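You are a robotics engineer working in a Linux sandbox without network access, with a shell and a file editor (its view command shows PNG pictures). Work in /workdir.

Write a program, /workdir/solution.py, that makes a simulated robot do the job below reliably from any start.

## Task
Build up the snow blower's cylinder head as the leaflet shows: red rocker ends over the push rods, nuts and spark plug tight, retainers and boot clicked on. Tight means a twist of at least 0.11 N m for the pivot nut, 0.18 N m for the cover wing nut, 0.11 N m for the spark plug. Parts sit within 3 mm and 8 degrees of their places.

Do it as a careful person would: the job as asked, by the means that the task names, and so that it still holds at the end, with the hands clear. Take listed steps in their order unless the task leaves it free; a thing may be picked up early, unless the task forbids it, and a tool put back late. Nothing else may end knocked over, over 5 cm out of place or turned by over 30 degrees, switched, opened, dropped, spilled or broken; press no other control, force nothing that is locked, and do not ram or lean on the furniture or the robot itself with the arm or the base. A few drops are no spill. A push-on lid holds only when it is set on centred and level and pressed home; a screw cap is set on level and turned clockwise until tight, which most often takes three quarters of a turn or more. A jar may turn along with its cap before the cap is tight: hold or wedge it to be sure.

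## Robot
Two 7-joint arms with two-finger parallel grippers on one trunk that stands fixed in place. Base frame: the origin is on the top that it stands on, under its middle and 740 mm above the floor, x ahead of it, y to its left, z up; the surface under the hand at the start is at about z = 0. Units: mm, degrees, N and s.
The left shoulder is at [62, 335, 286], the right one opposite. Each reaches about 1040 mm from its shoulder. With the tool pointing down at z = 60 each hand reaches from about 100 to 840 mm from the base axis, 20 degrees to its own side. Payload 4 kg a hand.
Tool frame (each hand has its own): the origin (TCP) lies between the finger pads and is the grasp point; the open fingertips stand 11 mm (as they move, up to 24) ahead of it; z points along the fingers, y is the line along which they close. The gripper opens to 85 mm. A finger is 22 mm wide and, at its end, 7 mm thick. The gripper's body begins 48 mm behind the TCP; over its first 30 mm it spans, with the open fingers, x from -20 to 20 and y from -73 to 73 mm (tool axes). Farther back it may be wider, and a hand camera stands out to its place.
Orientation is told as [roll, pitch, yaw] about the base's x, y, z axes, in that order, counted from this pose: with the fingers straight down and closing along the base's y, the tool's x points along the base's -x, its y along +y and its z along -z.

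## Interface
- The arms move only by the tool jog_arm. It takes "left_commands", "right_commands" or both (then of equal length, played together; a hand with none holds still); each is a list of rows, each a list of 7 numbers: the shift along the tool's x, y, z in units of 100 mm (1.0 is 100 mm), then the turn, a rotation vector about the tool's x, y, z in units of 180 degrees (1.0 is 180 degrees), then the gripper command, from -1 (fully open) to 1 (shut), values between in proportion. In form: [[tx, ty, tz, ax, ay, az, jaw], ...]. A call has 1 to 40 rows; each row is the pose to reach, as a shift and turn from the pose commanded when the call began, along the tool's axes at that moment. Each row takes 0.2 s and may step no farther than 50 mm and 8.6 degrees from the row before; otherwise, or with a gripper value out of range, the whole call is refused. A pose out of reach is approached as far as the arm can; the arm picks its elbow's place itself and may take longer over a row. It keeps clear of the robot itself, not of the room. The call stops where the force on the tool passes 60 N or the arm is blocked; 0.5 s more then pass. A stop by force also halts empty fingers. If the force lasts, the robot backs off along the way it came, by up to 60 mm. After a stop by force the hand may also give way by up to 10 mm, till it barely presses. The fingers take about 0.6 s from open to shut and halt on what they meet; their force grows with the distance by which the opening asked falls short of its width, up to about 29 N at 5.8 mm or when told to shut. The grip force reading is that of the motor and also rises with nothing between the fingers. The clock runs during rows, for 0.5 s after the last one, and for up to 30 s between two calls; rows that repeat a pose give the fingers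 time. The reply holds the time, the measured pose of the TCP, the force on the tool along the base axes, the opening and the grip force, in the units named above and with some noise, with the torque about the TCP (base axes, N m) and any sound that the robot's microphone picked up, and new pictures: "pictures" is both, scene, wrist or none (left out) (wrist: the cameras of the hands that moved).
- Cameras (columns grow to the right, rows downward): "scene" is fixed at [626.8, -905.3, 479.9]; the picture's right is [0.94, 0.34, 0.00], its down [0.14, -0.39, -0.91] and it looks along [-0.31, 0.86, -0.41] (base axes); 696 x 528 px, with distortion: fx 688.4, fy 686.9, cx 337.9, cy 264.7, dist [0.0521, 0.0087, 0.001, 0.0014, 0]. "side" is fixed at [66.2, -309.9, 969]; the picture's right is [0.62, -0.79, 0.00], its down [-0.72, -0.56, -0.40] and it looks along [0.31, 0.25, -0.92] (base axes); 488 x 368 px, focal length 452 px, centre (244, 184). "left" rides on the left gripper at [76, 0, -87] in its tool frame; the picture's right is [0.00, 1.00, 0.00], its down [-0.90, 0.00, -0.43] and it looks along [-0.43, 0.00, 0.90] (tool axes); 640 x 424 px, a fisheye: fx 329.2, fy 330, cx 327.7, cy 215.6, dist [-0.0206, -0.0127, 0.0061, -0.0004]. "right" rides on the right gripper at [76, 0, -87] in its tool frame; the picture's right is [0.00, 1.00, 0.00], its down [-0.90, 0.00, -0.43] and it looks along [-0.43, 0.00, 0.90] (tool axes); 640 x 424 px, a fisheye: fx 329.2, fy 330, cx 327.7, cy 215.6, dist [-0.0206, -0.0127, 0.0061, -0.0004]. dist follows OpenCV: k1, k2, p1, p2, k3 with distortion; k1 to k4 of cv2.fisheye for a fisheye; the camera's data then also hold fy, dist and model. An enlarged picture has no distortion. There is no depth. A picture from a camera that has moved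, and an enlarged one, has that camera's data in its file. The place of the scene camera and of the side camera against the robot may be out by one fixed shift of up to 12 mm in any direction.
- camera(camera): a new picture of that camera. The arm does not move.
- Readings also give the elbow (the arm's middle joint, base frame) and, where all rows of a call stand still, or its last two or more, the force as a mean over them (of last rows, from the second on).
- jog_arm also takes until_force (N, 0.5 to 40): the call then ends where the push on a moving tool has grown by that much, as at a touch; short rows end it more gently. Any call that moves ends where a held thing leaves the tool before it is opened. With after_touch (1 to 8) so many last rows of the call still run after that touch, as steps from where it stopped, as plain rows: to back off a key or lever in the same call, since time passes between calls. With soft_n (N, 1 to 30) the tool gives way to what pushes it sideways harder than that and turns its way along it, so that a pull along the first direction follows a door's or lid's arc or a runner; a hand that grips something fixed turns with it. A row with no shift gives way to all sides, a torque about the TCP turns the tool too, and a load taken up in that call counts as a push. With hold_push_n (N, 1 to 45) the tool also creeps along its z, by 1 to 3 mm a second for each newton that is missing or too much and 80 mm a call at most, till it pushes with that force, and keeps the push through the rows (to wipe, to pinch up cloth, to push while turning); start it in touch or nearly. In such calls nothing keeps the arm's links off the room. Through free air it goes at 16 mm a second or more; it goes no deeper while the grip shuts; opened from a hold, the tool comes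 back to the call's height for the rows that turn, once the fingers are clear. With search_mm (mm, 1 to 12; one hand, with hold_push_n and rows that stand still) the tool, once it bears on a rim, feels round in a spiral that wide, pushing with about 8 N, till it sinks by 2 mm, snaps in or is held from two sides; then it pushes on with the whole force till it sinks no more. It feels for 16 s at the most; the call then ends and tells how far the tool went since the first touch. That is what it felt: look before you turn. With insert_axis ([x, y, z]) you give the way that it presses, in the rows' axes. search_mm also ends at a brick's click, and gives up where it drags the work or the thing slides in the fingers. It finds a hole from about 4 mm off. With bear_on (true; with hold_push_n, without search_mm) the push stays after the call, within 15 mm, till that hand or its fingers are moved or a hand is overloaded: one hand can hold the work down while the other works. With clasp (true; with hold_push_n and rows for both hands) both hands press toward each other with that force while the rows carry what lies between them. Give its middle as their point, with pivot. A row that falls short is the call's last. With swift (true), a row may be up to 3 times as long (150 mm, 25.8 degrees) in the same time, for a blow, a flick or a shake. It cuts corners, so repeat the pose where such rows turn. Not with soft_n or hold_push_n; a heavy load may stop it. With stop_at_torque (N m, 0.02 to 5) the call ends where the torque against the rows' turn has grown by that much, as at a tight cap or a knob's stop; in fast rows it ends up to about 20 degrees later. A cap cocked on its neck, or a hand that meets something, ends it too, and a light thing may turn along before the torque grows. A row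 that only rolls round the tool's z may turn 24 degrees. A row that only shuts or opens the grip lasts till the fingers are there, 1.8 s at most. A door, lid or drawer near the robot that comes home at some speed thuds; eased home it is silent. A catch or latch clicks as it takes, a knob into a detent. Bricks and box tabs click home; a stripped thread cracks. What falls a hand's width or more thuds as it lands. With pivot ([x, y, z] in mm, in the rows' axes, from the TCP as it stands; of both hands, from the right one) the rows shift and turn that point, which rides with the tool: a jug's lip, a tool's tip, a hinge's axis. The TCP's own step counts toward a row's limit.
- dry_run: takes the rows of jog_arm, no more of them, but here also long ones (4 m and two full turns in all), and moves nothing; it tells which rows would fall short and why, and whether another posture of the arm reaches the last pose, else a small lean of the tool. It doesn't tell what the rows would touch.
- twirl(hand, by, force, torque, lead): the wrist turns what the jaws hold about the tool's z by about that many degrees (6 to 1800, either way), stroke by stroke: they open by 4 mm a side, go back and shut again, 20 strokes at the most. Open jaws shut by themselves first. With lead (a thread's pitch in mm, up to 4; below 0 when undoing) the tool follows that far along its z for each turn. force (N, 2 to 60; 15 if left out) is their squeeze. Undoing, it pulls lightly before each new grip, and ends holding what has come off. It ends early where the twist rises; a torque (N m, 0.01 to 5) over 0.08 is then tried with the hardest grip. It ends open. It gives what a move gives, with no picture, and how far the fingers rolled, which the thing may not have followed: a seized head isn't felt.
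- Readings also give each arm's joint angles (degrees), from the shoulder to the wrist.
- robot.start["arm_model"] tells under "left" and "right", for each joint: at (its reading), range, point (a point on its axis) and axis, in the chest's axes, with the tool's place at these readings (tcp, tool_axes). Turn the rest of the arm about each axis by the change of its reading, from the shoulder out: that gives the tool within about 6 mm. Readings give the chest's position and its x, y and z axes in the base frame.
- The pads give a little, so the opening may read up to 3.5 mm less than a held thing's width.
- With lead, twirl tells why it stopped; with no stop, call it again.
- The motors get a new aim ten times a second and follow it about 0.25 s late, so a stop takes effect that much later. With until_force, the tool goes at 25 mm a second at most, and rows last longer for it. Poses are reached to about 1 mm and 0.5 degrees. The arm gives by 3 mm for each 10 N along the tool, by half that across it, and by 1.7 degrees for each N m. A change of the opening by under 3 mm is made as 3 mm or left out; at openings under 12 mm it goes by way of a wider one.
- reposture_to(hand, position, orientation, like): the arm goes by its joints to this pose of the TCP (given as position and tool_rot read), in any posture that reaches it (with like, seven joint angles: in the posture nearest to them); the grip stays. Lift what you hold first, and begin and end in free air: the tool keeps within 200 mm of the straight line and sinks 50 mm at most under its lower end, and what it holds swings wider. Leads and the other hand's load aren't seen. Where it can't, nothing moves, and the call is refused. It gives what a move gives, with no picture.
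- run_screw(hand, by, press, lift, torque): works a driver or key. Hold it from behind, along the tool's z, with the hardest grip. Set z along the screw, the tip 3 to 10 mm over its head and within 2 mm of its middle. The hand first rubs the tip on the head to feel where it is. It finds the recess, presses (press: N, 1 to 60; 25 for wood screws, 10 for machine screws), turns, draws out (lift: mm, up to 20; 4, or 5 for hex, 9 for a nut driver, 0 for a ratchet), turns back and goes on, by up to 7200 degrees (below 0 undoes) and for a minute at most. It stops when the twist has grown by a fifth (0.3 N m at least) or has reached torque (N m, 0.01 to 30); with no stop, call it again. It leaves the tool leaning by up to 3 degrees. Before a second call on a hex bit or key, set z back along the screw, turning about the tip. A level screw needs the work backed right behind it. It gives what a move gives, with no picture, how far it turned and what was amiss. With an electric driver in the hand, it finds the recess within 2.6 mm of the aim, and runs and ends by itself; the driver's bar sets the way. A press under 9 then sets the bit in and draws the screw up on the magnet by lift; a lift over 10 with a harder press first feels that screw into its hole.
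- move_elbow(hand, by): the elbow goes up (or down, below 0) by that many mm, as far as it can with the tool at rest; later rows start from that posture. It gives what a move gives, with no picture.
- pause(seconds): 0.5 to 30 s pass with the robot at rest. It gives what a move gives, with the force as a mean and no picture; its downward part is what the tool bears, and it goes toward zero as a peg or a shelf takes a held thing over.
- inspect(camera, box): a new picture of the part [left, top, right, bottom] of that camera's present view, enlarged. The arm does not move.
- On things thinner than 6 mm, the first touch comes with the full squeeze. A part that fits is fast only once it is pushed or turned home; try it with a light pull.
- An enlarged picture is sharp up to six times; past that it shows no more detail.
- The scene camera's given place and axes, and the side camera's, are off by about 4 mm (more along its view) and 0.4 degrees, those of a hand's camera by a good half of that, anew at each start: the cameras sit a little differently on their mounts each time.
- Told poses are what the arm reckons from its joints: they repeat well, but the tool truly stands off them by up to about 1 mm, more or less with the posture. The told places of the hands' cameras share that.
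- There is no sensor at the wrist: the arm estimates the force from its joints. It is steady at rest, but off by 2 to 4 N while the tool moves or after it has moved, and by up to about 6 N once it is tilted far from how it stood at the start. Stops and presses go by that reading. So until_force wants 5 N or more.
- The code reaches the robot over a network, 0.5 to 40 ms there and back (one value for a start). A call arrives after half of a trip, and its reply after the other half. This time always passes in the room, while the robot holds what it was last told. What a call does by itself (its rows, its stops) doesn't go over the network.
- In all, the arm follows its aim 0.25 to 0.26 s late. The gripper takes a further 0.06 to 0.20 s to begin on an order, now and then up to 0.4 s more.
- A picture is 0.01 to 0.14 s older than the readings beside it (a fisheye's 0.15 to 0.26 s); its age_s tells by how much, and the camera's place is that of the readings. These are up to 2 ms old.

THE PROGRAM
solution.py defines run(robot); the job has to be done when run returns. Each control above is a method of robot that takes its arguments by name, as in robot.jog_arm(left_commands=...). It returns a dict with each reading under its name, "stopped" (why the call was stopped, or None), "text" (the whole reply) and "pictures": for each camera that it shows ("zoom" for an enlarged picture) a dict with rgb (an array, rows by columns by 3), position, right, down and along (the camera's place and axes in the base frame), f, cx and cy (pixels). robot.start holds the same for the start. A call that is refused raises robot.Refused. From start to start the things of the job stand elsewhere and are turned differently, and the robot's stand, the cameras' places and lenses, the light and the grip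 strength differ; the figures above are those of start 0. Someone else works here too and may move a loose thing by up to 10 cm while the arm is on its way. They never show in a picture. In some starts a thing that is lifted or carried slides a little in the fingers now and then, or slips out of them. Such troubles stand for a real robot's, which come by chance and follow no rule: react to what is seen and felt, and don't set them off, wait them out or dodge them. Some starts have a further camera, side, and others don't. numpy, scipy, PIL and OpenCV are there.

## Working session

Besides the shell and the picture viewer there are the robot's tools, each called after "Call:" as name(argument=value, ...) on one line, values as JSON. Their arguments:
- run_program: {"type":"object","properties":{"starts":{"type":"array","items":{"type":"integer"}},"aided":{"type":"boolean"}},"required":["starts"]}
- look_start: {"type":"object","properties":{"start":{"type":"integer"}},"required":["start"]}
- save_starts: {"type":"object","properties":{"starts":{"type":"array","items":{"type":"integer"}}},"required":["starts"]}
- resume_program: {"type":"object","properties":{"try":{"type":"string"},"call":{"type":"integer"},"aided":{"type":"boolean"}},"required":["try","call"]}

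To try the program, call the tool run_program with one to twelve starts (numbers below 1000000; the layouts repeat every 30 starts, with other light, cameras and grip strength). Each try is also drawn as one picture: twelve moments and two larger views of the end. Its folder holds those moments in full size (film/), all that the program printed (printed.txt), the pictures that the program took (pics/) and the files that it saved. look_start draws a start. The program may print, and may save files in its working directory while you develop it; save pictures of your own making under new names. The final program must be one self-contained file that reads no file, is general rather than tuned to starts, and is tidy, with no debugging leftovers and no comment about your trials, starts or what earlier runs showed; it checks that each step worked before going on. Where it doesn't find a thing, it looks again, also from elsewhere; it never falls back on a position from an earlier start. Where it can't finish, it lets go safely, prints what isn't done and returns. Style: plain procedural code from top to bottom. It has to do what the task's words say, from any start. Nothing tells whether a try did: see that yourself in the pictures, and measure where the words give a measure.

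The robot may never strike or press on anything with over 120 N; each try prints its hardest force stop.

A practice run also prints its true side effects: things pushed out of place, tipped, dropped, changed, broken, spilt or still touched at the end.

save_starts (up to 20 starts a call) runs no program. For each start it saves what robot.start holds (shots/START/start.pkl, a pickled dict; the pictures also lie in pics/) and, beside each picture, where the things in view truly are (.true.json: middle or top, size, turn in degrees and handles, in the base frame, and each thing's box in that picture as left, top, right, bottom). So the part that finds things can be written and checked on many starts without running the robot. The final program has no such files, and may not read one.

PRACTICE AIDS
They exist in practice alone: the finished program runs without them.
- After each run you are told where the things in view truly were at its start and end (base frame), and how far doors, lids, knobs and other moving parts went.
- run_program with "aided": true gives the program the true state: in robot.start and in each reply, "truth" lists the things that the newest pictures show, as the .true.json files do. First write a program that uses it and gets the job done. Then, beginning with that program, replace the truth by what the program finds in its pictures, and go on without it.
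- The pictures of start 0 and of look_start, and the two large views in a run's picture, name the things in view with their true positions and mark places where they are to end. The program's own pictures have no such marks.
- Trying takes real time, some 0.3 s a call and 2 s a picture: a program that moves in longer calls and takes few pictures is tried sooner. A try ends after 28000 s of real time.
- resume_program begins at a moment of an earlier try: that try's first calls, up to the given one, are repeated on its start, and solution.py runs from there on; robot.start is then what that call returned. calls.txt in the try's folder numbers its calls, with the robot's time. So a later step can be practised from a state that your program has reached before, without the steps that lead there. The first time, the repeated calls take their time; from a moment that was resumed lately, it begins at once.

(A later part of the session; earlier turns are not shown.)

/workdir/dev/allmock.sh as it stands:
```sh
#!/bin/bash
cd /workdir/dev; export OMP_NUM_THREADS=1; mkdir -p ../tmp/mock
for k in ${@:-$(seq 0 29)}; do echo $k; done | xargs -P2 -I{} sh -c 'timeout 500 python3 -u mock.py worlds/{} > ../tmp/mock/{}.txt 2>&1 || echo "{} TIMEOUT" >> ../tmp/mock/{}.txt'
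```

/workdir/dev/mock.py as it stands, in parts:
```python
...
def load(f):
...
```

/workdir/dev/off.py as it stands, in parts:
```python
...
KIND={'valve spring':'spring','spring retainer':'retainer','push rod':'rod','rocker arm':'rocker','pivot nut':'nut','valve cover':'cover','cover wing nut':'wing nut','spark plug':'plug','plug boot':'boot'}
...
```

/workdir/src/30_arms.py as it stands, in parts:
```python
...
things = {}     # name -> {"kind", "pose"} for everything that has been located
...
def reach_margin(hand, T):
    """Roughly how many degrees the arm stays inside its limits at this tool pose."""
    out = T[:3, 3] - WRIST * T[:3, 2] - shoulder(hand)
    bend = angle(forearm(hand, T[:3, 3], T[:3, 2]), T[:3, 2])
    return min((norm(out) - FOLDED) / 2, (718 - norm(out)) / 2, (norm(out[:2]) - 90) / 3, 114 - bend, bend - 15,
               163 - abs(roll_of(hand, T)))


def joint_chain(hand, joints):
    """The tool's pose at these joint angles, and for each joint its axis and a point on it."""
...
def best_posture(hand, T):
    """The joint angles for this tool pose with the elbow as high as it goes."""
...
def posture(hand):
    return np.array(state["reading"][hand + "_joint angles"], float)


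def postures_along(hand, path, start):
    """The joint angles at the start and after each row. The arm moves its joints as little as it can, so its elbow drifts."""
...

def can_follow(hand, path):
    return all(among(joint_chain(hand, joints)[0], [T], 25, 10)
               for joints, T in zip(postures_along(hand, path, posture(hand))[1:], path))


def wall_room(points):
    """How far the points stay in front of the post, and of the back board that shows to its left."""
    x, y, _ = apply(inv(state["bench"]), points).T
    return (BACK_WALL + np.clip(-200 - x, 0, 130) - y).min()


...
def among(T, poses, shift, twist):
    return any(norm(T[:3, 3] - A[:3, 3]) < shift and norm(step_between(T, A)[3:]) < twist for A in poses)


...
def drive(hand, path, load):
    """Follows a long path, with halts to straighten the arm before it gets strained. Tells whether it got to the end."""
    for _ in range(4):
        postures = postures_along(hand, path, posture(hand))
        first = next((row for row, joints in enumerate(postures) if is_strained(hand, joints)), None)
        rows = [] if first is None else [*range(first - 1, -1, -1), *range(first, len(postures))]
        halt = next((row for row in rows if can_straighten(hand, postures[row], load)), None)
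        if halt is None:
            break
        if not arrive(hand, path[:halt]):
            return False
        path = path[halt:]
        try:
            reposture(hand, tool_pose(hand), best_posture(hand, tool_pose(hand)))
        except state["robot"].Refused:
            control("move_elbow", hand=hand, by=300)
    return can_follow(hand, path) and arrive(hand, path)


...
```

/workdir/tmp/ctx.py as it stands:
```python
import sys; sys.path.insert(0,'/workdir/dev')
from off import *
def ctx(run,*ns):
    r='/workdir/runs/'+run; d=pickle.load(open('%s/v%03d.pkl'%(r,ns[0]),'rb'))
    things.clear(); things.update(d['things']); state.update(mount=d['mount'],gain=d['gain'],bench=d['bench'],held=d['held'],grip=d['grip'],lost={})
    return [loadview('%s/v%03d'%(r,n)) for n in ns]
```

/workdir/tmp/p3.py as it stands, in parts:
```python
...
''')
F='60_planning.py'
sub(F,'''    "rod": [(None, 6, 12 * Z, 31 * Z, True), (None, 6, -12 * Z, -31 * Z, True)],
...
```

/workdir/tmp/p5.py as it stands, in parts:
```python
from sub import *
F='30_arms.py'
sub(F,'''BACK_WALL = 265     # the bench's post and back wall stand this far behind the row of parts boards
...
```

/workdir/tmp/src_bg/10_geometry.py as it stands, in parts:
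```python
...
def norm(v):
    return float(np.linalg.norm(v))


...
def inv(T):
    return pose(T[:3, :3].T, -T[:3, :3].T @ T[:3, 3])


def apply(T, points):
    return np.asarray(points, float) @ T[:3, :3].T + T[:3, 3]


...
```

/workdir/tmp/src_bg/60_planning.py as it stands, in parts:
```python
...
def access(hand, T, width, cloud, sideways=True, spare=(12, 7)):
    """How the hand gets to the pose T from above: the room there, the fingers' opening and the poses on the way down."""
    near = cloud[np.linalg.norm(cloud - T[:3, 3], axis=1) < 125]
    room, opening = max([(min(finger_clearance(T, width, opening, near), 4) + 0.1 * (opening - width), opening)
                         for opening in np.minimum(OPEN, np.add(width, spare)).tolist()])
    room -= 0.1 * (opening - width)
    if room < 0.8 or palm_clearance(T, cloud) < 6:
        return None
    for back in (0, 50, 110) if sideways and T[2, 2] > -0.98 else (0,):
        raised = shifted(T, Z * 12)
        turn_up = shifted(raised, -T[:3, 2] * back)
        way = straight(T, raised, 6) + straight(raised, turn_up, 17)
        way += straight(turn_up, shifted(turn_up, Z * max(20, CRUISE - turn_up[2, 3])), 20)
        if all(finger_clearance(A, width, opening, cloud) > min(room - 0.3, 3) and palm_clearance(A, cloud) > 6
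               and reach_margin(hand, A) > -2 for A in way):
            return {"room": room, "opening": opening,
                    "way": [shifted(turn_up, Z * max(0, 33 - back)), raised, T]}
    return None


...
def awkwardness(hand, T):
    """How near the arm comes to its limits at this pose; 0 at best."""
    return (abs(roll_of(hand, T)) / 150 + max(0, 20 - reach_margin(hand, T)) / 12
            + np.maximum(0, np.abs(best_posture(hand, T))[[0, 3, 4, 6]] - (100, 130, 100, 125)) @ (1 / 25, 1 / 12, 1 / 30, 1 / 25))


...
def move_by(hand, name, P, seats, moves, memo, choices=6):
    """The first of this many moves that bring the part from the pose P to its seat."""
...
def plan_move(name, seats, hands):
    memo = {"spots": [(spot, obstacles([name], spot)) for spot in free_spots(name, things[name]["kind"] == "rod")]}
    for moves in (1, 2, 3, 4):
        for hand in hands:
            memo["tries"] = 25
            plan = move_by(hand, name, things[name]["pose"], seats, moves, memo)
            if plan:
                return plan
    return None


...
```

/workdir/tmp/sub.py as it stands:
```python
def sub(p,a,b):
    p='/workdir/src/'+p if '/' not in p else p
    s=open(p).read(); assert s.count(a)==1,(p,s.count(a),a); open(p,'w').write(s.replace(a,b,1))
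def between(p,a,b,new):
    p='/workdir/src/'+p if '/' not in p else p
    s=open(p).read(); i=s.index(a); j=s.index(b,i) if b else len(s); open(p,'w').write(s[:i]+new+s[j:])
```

```bash
cd /workdir/tmp; export OMP_NUM_THREADS=1; cat > p6.py <<'EOF'
from sub import *
F='30_arms.py'
between(F,'def can_follow','def wall_room','''def can_follow(hand, path, start):
    return all(among(joint_chain(hand, joints)[0], [T], 20, 6) for joints, T in zip(postures_along(hand, path, start)[1:], path))


''')
sub(F,'return can_follow(hand, path) and','return can_follow(hand, path, posture(hand)) and')
F='60_planning.py'
sub(F,'''               and reach_margin(hand, A) > -2 for A in way):
''','''               and reach_margin(hand, A) > -2 for A in way) and can_follow(hand, [T] + way, best_posture(hand, T)):
''')
between(F,'''        for hand in hands:
            memo["tries"] = 25''','''    return None


# ---''','''        plans = []
        for hand in hands:
            if all(awkwardness(plan["hand"], plan[end]["way"][-1]) < 2.5 for plan in plans for end in ("pick", "place")) and plans:
                break
            memo["tries"] = 25
            plans += filter(None, [move_by(hand, name, things[name]["pose"], seats, moves, memo)])
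        if plans:
            return max(plans, key=lambda plan: plan["merit"])
''')
sub(F,'''            if all(awkwardness(plan["hand"], plan[end]["way"][-1]) < 2.5 for plan in plans for end in ("pick", "place")) and plans:
''','''            if plans and max(awkwardness(hands[0], plans[0][end]["way"][-1]) for end in ("pick", "place")) < 2.5:
''')
EOF
python3 p6.py; cd ../dev; (./allmock.sh 15 16 21 10 &) ; cd ../tmp; cat > td.py <<'EOF'
from ctx import *
import off
G=pickle.load(open('drops.pkl','rb'))
for i,g in enumerate(G):
    d=g[-1]; kind=d['tag'][5:]; H=d['things']['head']['pose']
    known=[t['pose'][:3,3] for t in d['things'].values() if t['kind']==kind]
    tr=[t for t in d['truth'] if KIND.get(t['name'])==kind and all(norm(k-t['centre'])>5 for k in known)]
    print(i,d['file'][18:-5],kind,[(apply(inv(H),t['centre']).round().astype(int).tolist(),t['tilt']) for t in tr],end=' | ')
EOF
python3 td.py
```

```text
0 start100 retainer [([-36, 18, 56], 0)] | 1 start100 rocker [([46, -120, 7], 90)] | 2 start100 boot [([-37, -40, 66], 77)] | 3 start100 rod [([-12, -44, 61], 79)] | 4 start100 spring [([49, 24, 62], 90)] | 5 start100 rod [([-12, -44, 61], 79), ([-96, -133, 3], 90)] | 6 start100 wing nut [([7, 47, 66], 90)] | 7 start100 plug [([29, -39, 64], 84)] | 8 start100 rocker [([91, -120, 5], 177), ([49, -113, 7], 90)] | 9 start100 nut [([11, -18, 61], 90)] | 10 start106 rod [([-49, 15, 59], 83)] | 11 start106 plug [([-54, -24, 79], 57)] | 12 start106 rod [([-49, 15, 59], 83), ([-32, -18, 85], 0)] | 13 start106 rocker [([61, -17, 59], 154)] | 14 start106 spring [([42, 13, 63], 0)] | 15 start106 boot [([51, 31, 62], 90)] | 16 start106 nut [([-167, -332, 7], 0), ([-13, 23, 61], 90)] | 17 start106 wing nut [([52, -1, 71], 53)] | 18 start108 boot [([7, -16, 68], 103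)] | 19 start108 nut [([54, -27, 59], 0)] | 20 start108 wing nut [([-8, 18, 61], 180)] | 21 start108 spring [([30, 39, 125], 22)] | 22 start108 rocker [([-22, 37, 57], 177)] | 23 start108 retainer [([-30, 17, 63], 117)] | 24 start108 rod [([-18, -32, 68], 116)] | 25 start108 plug [([28, -1, 76], 48)] | 26 start108 rocker [([-24, 36, 57], 177), ([55, 170, 7], 0)] | 27 start108 rod [([-18, -32, 68], 116), ([-31, -24, 85], 0)] | 28 start109 rod [([-7, -11, 85], 0)] | 29 start109 retainer [([19, -21, 62], 155)] | 30 start109 nut [([-29, -24, 60], 90)] | 31 start109 boot [([-48, -24, 98], 77)] | 32 start109 rocker [([24, 33, 65], 99)] | 33 start109 rocker [([24, 33, 65], 99), ([67, 17, 60], 158)] | 34 start109 plug [([-19, 12, 80], 33)] | 35 start109 wing nut [([3, 26, 90], 40)] | 36 start112 rod [([-37, -21, 85], 2)] | 37 start119 boot [([22, 126, 10], 90)] | 38 start119 rod [([-27, -43, 55], 90)] | 39 start119 spring [([56, 20, 62], 90)] | 40 start119 rocker [([49, -17, 59], 168)] | 41 start119 plug [([-50, 35, 64], 107)] | 42 start119 wing nut [([136, -37, 9], 89)] | 43 start119 retainer [([-145, -44, 16], 180)] | 44 start119 rocker [([-22, 114, 7], 0), ([49, -17, 59], 168)] | 45 start119 nut [([-50, -16, 60], 90)] | 46 start119 rod [([-28, -42, 55], 90), ([46, -37, 85], 0)] | 47 start92 plug [([50, -17, 62], 92)] | 48 start92 boot [([10, 28, 67], 72)] | 49 start92 nut [([-33, 29, 59], 0)] | 50 start92 retainer [([-52, 30, 56], 0)] | 51 start92 spring [([49, -49, 63], 180)] | 52 start92 rocker [([48, 14, 61], 92)] | 53 start92 rod [([-32, 11, 55], 90)] | 54 start92 rod [([-32, 11, 55], 90), ([35, 90, 3], 90)] | 55 start92 wing nut [([-18, -19, 61], 0)] | 56 start92 rocker [([48, 14, 61], 92), ([-112, -52, 5], 177)] | 57 start96 plug [([-24, 34, 63], 87)] | 58 start96 boot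 [([-21, 15, 88], 26)] | 59 start96 rod [([-8, -144, 3], 90)] | 60 start96 wing nut [([-132, -120, 24], 42)] | 61 start96 rod [([-8, -144, 3], 90), ([14, -34, 85], 2)] | 62 start96 rocker [([-60, -103, 7], 90)] | 63 start96 retainer [([-80, -316, 10], 36), ([-26, -33, 56], 0)] | 64 start99 retainer [([-58, 18, 63], 90)] | 65 start99 plug [([38, 0, 61], 98)] | 66 start99 boot [([-5, 23, 62], 90)] | 
```

```bash
cd /workdir; wc -l src/*.py; ls dev tmp | head -150; cat dev/mk.sh; cat dev/allmock.sh; cat dev/showmock.sh; dev/showmock.sh 15 16 21 10
```

```text
   182 src/10_geometry.py
   112 src/20_models.py
   474 src/30_arms.py
   127 src/40_cameras.py
   114 src/50_fitting.py
   248 src/55_finding.py
   355 src/57_survey.py
   309 src/60_planning.py
   219 src/70_handling.py
   406 src/75_assembly.py
    21 src/79_run.py
  2567 total
dev:
allmock.sh
cal.pkl
close0.pkl
close1.pkl
collect.py
data.py
dims.py
drop.py
e1.py
e2.py
e3.py
fit0.py
full.py
lib0.py
m_head.py
m_head2.py
mk.sh
mock.py
off.py
rec.py
showmock.sh
survey.py
t.py
t_cal.py
t_cal2.py
t_close.py
t_col.py
t_head.py
t_look.py
t_nut.py
t_plan.py
t_ret.py
t_ret2.py
t_route.py
t_why.py
t_zone.py
truth.pkl
truthdata.py
util.py
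worlds
x1.py
x2.py
x3.py
x4.py
x5.py
x6.py
x7.py
x8.py

tmp:
a.txt
a0.txt
a1.txt
all.txt
allmock.out
b.txt
ctx.py
drops.pkl
e21.py
e22.py
e23.py
e24.py
ed.py
f.sh
kin.py
kin2.py
kin3.py
lg.sh
log.txt
m.png
m0.png
m1.png
m2.png
mock
mont.py
p1.py
p2.py
p3.py
p4.py
p5.py
p6.py
sc0.png
sc10.png
sc20.png
src_bg
sub.py
t.py
t2.py
td.py
te.py
th.py
top.py
tr.py
truth.py
tw.py
u.py
w12.txt
w4.txt
#!/bin/bash
# mk.sh exp.py [checkpoint.pkl]
cd /workdir
cat src/[1-7]*.py dev/rec.py $1 > solution.py
if [ -n "$2" ]; then python3 - "$2" >> solution.py <<'P'
import sys,base64,zlib,pickle
b=open(sys.argv[1],'rb').read(); print('CP=%r'%base64.b64encode(zlib.compress(b))); print('call',pickle.loads(b)[2],file=sys.stderr)
P
fi
python3 -m py_compile solution.py
#!/bin/bash
cd /workdir/dev; export OMP_NUM_THREADS=1; mkdir -p ../tmp/mock
for k in ${@:-$(seq 0 29)}; do echo $k; done | xargs -P2 -I{} sh -c 'timeout 500 python3 -u mock.py worlds/{} > ../tmp/mock/{}.txt 2>&1 || echo "{} TIMEOUT" >> ../tmp/mock/{}.txt'
#!/bin/bash
cd /workdir/tmp/mock; for k in ${@:-$(seq 0 29)}; do [ -f $k.txt ] && cat $k.txt; done | sed -E 's/ (spr|ret|rod|roc|nut|plu|cov|win|boo) ([rl])1 / \2 /g; s/ (spr|ret|rod|roc|nut|plu|cov|win|boo) ([rl])1 / \2 /g' | cut -c1-330
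```

```bash
cd /workdir; cat src/10_geometry.py src/20_models.py
```

```text
import cv2
import numpy as np
from scipy.spatial import ConvexHull, cKDTree
from scipy.spatial.transform import Rotation

# --------------------------------------------------------------------------------------
# Geometry. Units are mm and degrees; a pose is a 4x4 matrix.
# --------------------------------------------------------------------------------------

X, Y, Z = np.eye(3)
FLIP = np.diag([1.0, -1.0, -1.0, 1.0])


def unit(v):
    v = np.asarray(v, float)
    return v / (np.linalg.norm(v, axis=-1, keepdims=True) + 1e-12)


def norm(v):
    return float(np.linalg.norm(v))


def angle(a, b):
    return float(np.degrees(np.arccos(np.clip(unit(a) @ unit(b), -1, 1))))


def wrap(degrees):
    return (degrees + 180) % 360 - 180


def turn(rotvec):
    return cv2.Rodrigues(np.radians(np.asarray(rotvec, float)))[0]


def rotvec_of(R):
    return np.degrees(Rotation.from_matrix(R[:3, :3]).as_rotvec())


def turn_between(a, b):
    axis = np.cross(a, b)
    if norm(axis) < 1e-9:
        axis = np.cross(a, X if abs(a[0]) < 0.9 else Y)
    return turn(unit(axis) * angle(a, b))


def pose(R=None, p=(0, 0, 0)):
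    T = np.eye(4)
    if R is not None:
        T[:3, :3] = R[:3, :3]
    T[:3, 3] = p
    return T


def upright(x, y, z, yaw):
    return pose(turn(Z * yaw), (x, y, z))


def yaw_of(T):
    return float(np.degrees(np.arctan2(T[1, 0], T[0, 0])))


def levelled(T):
    return upright(T[0, 3], T[1, 3], 0, yaw_of(T))


def inv(T):
    return pose(T[:3, :3].T, -T[:3, :3].T @ T[:3, 3])


def apply(T, points):
    return np.asarray(points, float) @ T[:3, :3].T + T[:3, 3]


def shifted(T, by):
    return pose(T, T[:3, 3] + by)


def nudged(T, step):
    """The pose after a shift step[:3] and a turn step[3:] about its own origin."""
    return pose(turn(step[3:]) @ T[:3, :3], T[:3, 3] + step[:3])


def step_between(A, B):
    return np.r_[B[:3, 3] - A[:3, 3], rotvec_of(B[:3, :3] @ A[:3, :3].T)]


# --------------------------------------------------------------------------------------
# Shapes are unions of convex solids, with sample points on their edges and faces.
# --------------------------------------------------------------------------------------


def solid(points, colour, traced=True):
    """The convex hull of the points. Only a traced solid's edges are sought in pictures."""
    points = np.asarray(points, float)
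    hull = ConvexHull(points)
    normals = hull.equations[:, :3]
    face, corner = np.nonzero((hull.neighbors > np.arange(len(normals))[:, None])
                              & ((normals[:, None] * normals[hull.neighbors]).sum(axis=2) < 0.99999))
    edges = np.stack([points[hull.simplices[face, corner - 1]], points[hull.simplices[face, corner - 2]],
                      normals[face], normals[hull.neighbors[face, corner]]], axis=1)
    return {"corners": points[hull.vertices], "middle": points.mean(axis=0), "faces": points[hull.simplices], "edges": edges,
            "planes": np.unique(hull.equations.round(6), axis=0), "colour": colour, "traced": traced}


def block(xs, ys, zs, colour, traced=True):
    return solid([(x, y, z) for x in xs for y in ys for z in zs], colour, traced)


def lathe(profile, colour, at=(0, 0), sides=36, phase=0, traced=True):
    """A convex solid of revolution about z; the profile lists (radius, height)."""
    a = np.radians(phase + np.arange(sides) * 360 / sides)
    return solid([(at[0] + r * np.cos(t), at[1] + r * np.sin(t), z) for r, z in profile for t in a], colour, traced)


def post(radius, z0, z1, colour, at=(0, 0), **more):
    return lathe([(radius, z0), (radius, z1)], colour, at, **more)


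def inside(body, points, depth):
    within = ((points > body["corners"].min(axis=0)) & (points < body["corners"].max(axis=0))).all(axis=1)
    within[within] = (points[within] @ body["planes"][:, :3].T + body["planes"][:, 3]).max(axis=1) < -depth
    return within


def face_points(body, spacing):
    """Points spread over the faces, in strips along each triangle's longest side."""
    found = []
    for corners in body["faces"]:
        sides = np.linalg.norm(corners - corners[[1, 2, 0]], axis=1)
        a, b, c = np.roll(corners, -sides.argmax(), axis=0)
        u = np.linspace(0, 1, int(sides.max() / spacing * 1.3) + 2)[:, None, None]
        v = np.linspace(0, 1, int(sides.min() / spacing * 1.3) + 2)[None, :, None]
        tip, near, far = (a, b, c) if sides.argmin() == (sides.argmax() + 1) % 3 else (b, a, c)
        found.append((tip + u * (near - tip + v * (far - near))).reshape(-1, 3))
    points = np.concatenate(found)
    return points[np.unique(np.round(points / spacing) @ [1, 1e3, 1e6], return_index=True)[1]]


def shape(solids, holes=(), trace_step=1.5, cloud_step=2.5):
    """Holes are (x, y, z, radius, side): round mouths that open along side * z."""
    rows = [np.zeros((0, 14))]
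    for body in solids:
        if body["traced"]:
            length = np.linalg.norm(body["edges"][:, 1] - body["edges"][:, 0], axis=1)
            count = np.maximum(1, np.round(length / trace_step)).astype(int)
            a, b, n1, n2 = np.repeat(body["edges"], count, axis=0).transpose(1, 0, 2)
            share = np.concatenate([(np.arange(n) + 0.5) / n for n in count])[:, None]
            rows.append(np.c_[a + share * (b - a), unit(b - a), n1, n2, np.repeat(np.minimum(1, length / trace_step), count),
                              np.zeros(len(a))])
    for x, y, z, radius, side in holes:
        for t in np.linspace(0, 2 * np.pi, 24, endpoint=False):
            c, s = np.cos(t), np.sin(t)
            rows.append([[x + radius * c, y + radius * s, z, -s, c, 0, 0, 0, side, 0, 0, side, 1, 1]])
    rows = np.concatenate(rows)
    cloud = np.concatenate([face_points(body, cloud_step) for body in solids])
    for body in solids:
        rows = rows[~inside(body, rows[:, :3], 0.05)]
        cloud = cloud[~inside(body, cloud, 0.05)]
    corners = np.concatenate([body["corners"] for body in solids])
    return {"solids": solids, "holes": holes, "points": rows[:, :3], "along": rows[:, 3:6], "n1": rows[:, 6:9],
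            "n2": rows[:, 9:12], "weight": rows[:, 12],
            "sharp": ((rows[:, 6:9] * rows[:, 9:12]).sum(1) < 0.8) | (rows[:, 13] > 0),
            "cloud": np.concatenate([cloud, corners]), "corners": corners,
            "radius": np.linalg.norm(corners, axis=1).max()}


def hidden_by(solids, points, eye):
    """Which of the points the solids hide from the eye (all in the solids' frame)."""
    hidden = np.zeros(len(points), bool)
    sight = unit(points - eye)
    for body in solids:
        middle = body["middle"]
        reach = np.linalg.norm(body["corners"] - middle, axis=1).max()
        near = np.flatnonzero(~hidden & (norm(middle - eye) ** 2 - (sight @ (middle - eye)) ** 2 < reach ** 2))
        if len(near):
            normals, offsets = body["planes"][:, :3], body["planes"][:, 3] + 0.08
            a, b = points[near] @ normals.T + offsets, normals @ eye + offsets
            t = a / np.where(np.abs(a - b) < 1e-9, 1e-9, a - b)
            enter = np.where(a > 0, np.where(b < 0, t, 2), 0).max(axis=1)
            leave = np.where((a <= 0) & (b > 0), t, 1).min(axis=1)
            hidden[near] = enter < leave
    return hidden


# --------------------------------------------------------------------------------------
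# The things of the job. A part's origin is its middle, and its z points up once it is fitted.
# --------------------------------------------------------------------------------------

DECK = 52.0
VALVES_X = (0.0, -48.0)
VALVE_Y, ROD_Y = -30.0, 30.0
CENTRE_STUD = (-24.0, 0.0)
PLUG_HOLE = (66.0, 0.0)
STEM_TOP, SEAT, STUD_TOP, CENTRE_STUD_TOP, BOSS_TOP = 86.0, 86.9, 109.1, 144.4, 56.0


def head_shape():
    solids = [block((-100, 100), (-75, 75), (0, 18.3), "pine"),
              block((-84, 84), (-57, 57), (18.3, DECK), "deck"),
              block((-83.8, 83.8), (-60.7, 60.7), (46.5, 48.4), "deck"),
              block((-83, 83), (-60, 60), (22, 47), "deck", False),
              post(11.5, DECK, BOSS_TOP, "deck", PLUG_HOLE),
              lathe([(3, DECK), (3, CENTRE_STUD_TOP - 1.2), (1.8, CENTRE_STUD_TOP)], "steel", CENTRE_STUD, 24)]
    holes = [(*PLUG_HOLE, BOSS_TOP, 7.2, 1)]
    for side in (-1, 1):
        solids += [post(7.4, DECK, 57.2, "dark", (70, 42 * side), sides=6, phase=30),
                   block((-70.5, 22.5), (46.6 * side, 48.5 * side), (DECK, 57.3), "deck"),
                   block((-24 + 44.6 * side, -24 + 46.5 * side), (-46.6, 46.6), (DECK, 57.3), "deck")]
    for x in VALVES_X:
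        solids += [lathe([(6.7, DECK), (6.7, 59.6), (3.1, 62.2)], "brass", (x, VALVE_Y), 24),
                   lathe([(2.95, DECK), (2.95, STEM_TOP - 1), (2, STEM_TOP)], "steel", (x, VALVE_Y), 24),
                   lathe([(2.95, SEAT), (2.95, STUD_TOP - 1), (2, STUD_TOP)], "dark", (x, 0), 24),
                   block((x - 10.5, x + 10.5), (-6.65, 6.65), (DECK, SEAT), "deck"),
                   block((x - 10.5, x - 8.7), (-6.65, 6.65), (SEAT, 92.1), "deck"),
                   block((x + 8.7, x + 10.5), (-6.65, 6.65), (SEAT, 92.1), "deck")]
        holes.append((x, ROD_Y, DECK, 3.5, 1))
    return shape(solids, holes, 2.5, 3)


def bore(radius, z0, z1):
    return [(0, 0, z0, radius, -1), (0, 0, z1, radius, 1)]


def drum(radius, half, chamfer, colour):
    return lathe([(radius - chamfer, -half), (radius, chamfer - half), (radius, half - chamfer), (radius - chamfer, half)], colour)


def make_shapes():
    wing = ((6, -7.9), (6, -1.1), (13.9, 9.1), (18.7, 8.2), (18.7, 0.7), (13, -5.9))
    wings = [solid([(side * x, y, z) for x, z in wing for y in (-2, 2)], "steel") for side in (-1, 1)]
    nose = solid([(x, y, z) for x in (-5, 5)
                  for y, z in ((-11.9, -6.5), (-11.9, 4.4), (-29.1, 0.4), (-36, -2.5), (-36, -6.5))], "dark")
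    tail = solid([(side * (6 - cut), y, z) for side in (-1, 1) for cut, z in ((1.5, -6.5), (0, -5), (0, 0), (1.5, 1.55))
                  for y in (11.9, 36 - cut)], "dark")
    ribs = [block((-38, 38), (y - 1.2, y + 1.2), (26.3, 27.6), "orange") for y in (-42, -34, -26, 26, 34, 42)]
    return {
        "head": head_shape(),
        "spring": shape([post(10.05, -10.5, 10.5, "dark")], bore(7.35, -10.5, 10.5)),
        "retainer": shape([drum(10.95, 3.9, 0.55, "gold")], bore(4.85, -3.9, 3.9)),
        "rod": shape([lathe([(1.5, -33.2), (3, -31.7), (3, 31.7), (1.5, 33.2)], "steel", sides=24)]),
        "rocker": shape([block((-6.85, 6.85), (-11.9, 11.9), (-6.5, 4.45), "dark"), tail, nose,
                         post(4.65, 1.55, 6, "red", (0, 30), sides=6, phase=30)], bore(3.7, -6.5, 4.45)),
        "nut": shape([post(8.25, -6.3, 6.3, "steel")], [(0, 0, -6.3, 4.3, -1), (0, 0, 6.3, 3.4, 1)]),
        "plug": shape([lathe([(5.3, -29.8), (6.75, -28.35), (6.75, -16.8)], "dark"),
                       post(11.5, -16.8, -5.9, "steel", sides=6, phase=30), lathe([(6, -5.9), (6, 20.7), (4.5, 22.2)], "white"),
                       lathe([(3, 22.2), (3, 29.2), (2.4, 29.8)], "steel", sides=24)]),
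        "cover": shape([block((-50.9, 50.9), (-52.9, 52.9), (-39.3, 26.3), "orange"), post(14.8, 26.3, 39.3, "orange"), *ribs],
                       [(0, 0, 39.3, 3.75, 1)], 3, 4),
        "wing nut": shape([post(8, -9.1, 1.1, "steel"), *wings], bore(3.4, -9.1, 1.1)),
        "boot": shape([lathe([(10, -20), (10, 16.9), (7, 20)], "dark")], [(0, 0, -20, 6.85, -1)]),
        "small board": shape([block((-99.7, 99.7), (-84.7, 84.7), (0, 11.7), "board"),
                              *[post(10.5, 11.7, 31.6, "pine", (x, 60)) for x in (-80, 80)],
                              *[post(5.6, 11.7, 19.8, "pine", (x, -62.4)) for x in (-27, 27)]], (), 3, 3),
        "large board": shape([block((-109.7, 109.7), (-84.7, 84.7), (0, 11.7), "board"),
                              post(14.2, 11.7, 23, "pine", (-68.5, 60)), post(4.5, 11.7, 20.7, "pine", (-68.5, 0))], (), 3, 3),
        "leaflet": shape([solid([(x, y + t, z) for x in (-210, 210) for y, z in ((0, 0), (140, 264)) for t in (0, 4)],
                                "paper")], (), 8, 10),
        "trunk": shape([post(52, 0, 45, "robot", traced=False), post(48, 45, 64, "robot", traced=False),
                        post(34, 64, 86, "robot", traced=False), block((-115, 70), (-28, 28), (84, 105), "robot", False),
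                        solid([(x + 18 * np.cos(t), 18 * np.sin(t), z) for x, z in ((0, 105), (-110, 750))
                               for t in np.arange(12) * np.pi / 6], "robot", False)], (), 3, 5),
        "arm base": shape([post(58, 0, 345, "robot", sides=16, traced=False)], (), 3, 8),
    }


SHAPES = make_shapes()


def fingertip(gap):
    """How far the fingertips stand ahead of the TCP at this opening."""
    return float(np.sqrt(57.5 ** 2 - (gap / 2 - 5.7) ** 2) - 33)


def finger_solids(narrow, wide):
    """The room that the fingers take up between two openings."""
    solids = []
    inner, outer, tip, back = narrow / 2, wide / 2, fingertip(narrow), fingertip(wide)
    for side in (-1, 1):
        for section in ([(11, inner, tip), (11, outer + 7.5, tip), (11, inner, back - 42), (11, outer + 7.5, back - 42)],
                        [(8, outer + 6, tip - 3), (8, outer + 13, tip - 3), (13.5, outer + 6, back - 40),
                         (13.5, outer + 27, back - 40)],
                        [(19.5, inner, tip - 41.5), (19.5, outer + 14, tip - 41.5), (19.5, outer + 33, tip - 46),
                         (19.5, max(63, outer + 33), -58), (19.5, 70, -98), (19.5, 5, -98)]):
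            solids.append(solid([(s * x, side * y, z) for x, y, z in section for s in (-1, 1)], "robot", False))
    return solids


PALM = [block((-20, 20), (-36, 36), (-80, -52), "robot", False),
        lathe([(30, -78), (39, -95), (39, -140)], "robot", sides=12, traced=False),
        solid([(x, y, z) for x, z in ((35, -122), (60, -98), (88, -88), (101, -116), (40, -142)) for y in (-16, 16)],
              "robot", False),
        block((-68, -35), (-16, 16), (-136, -87), "robot", False),
        block((0, 76), (-49, 49), (-182, -140), "robot", False),
        post(49, -360, -140, "robot", sides=12, traced=False)]
```

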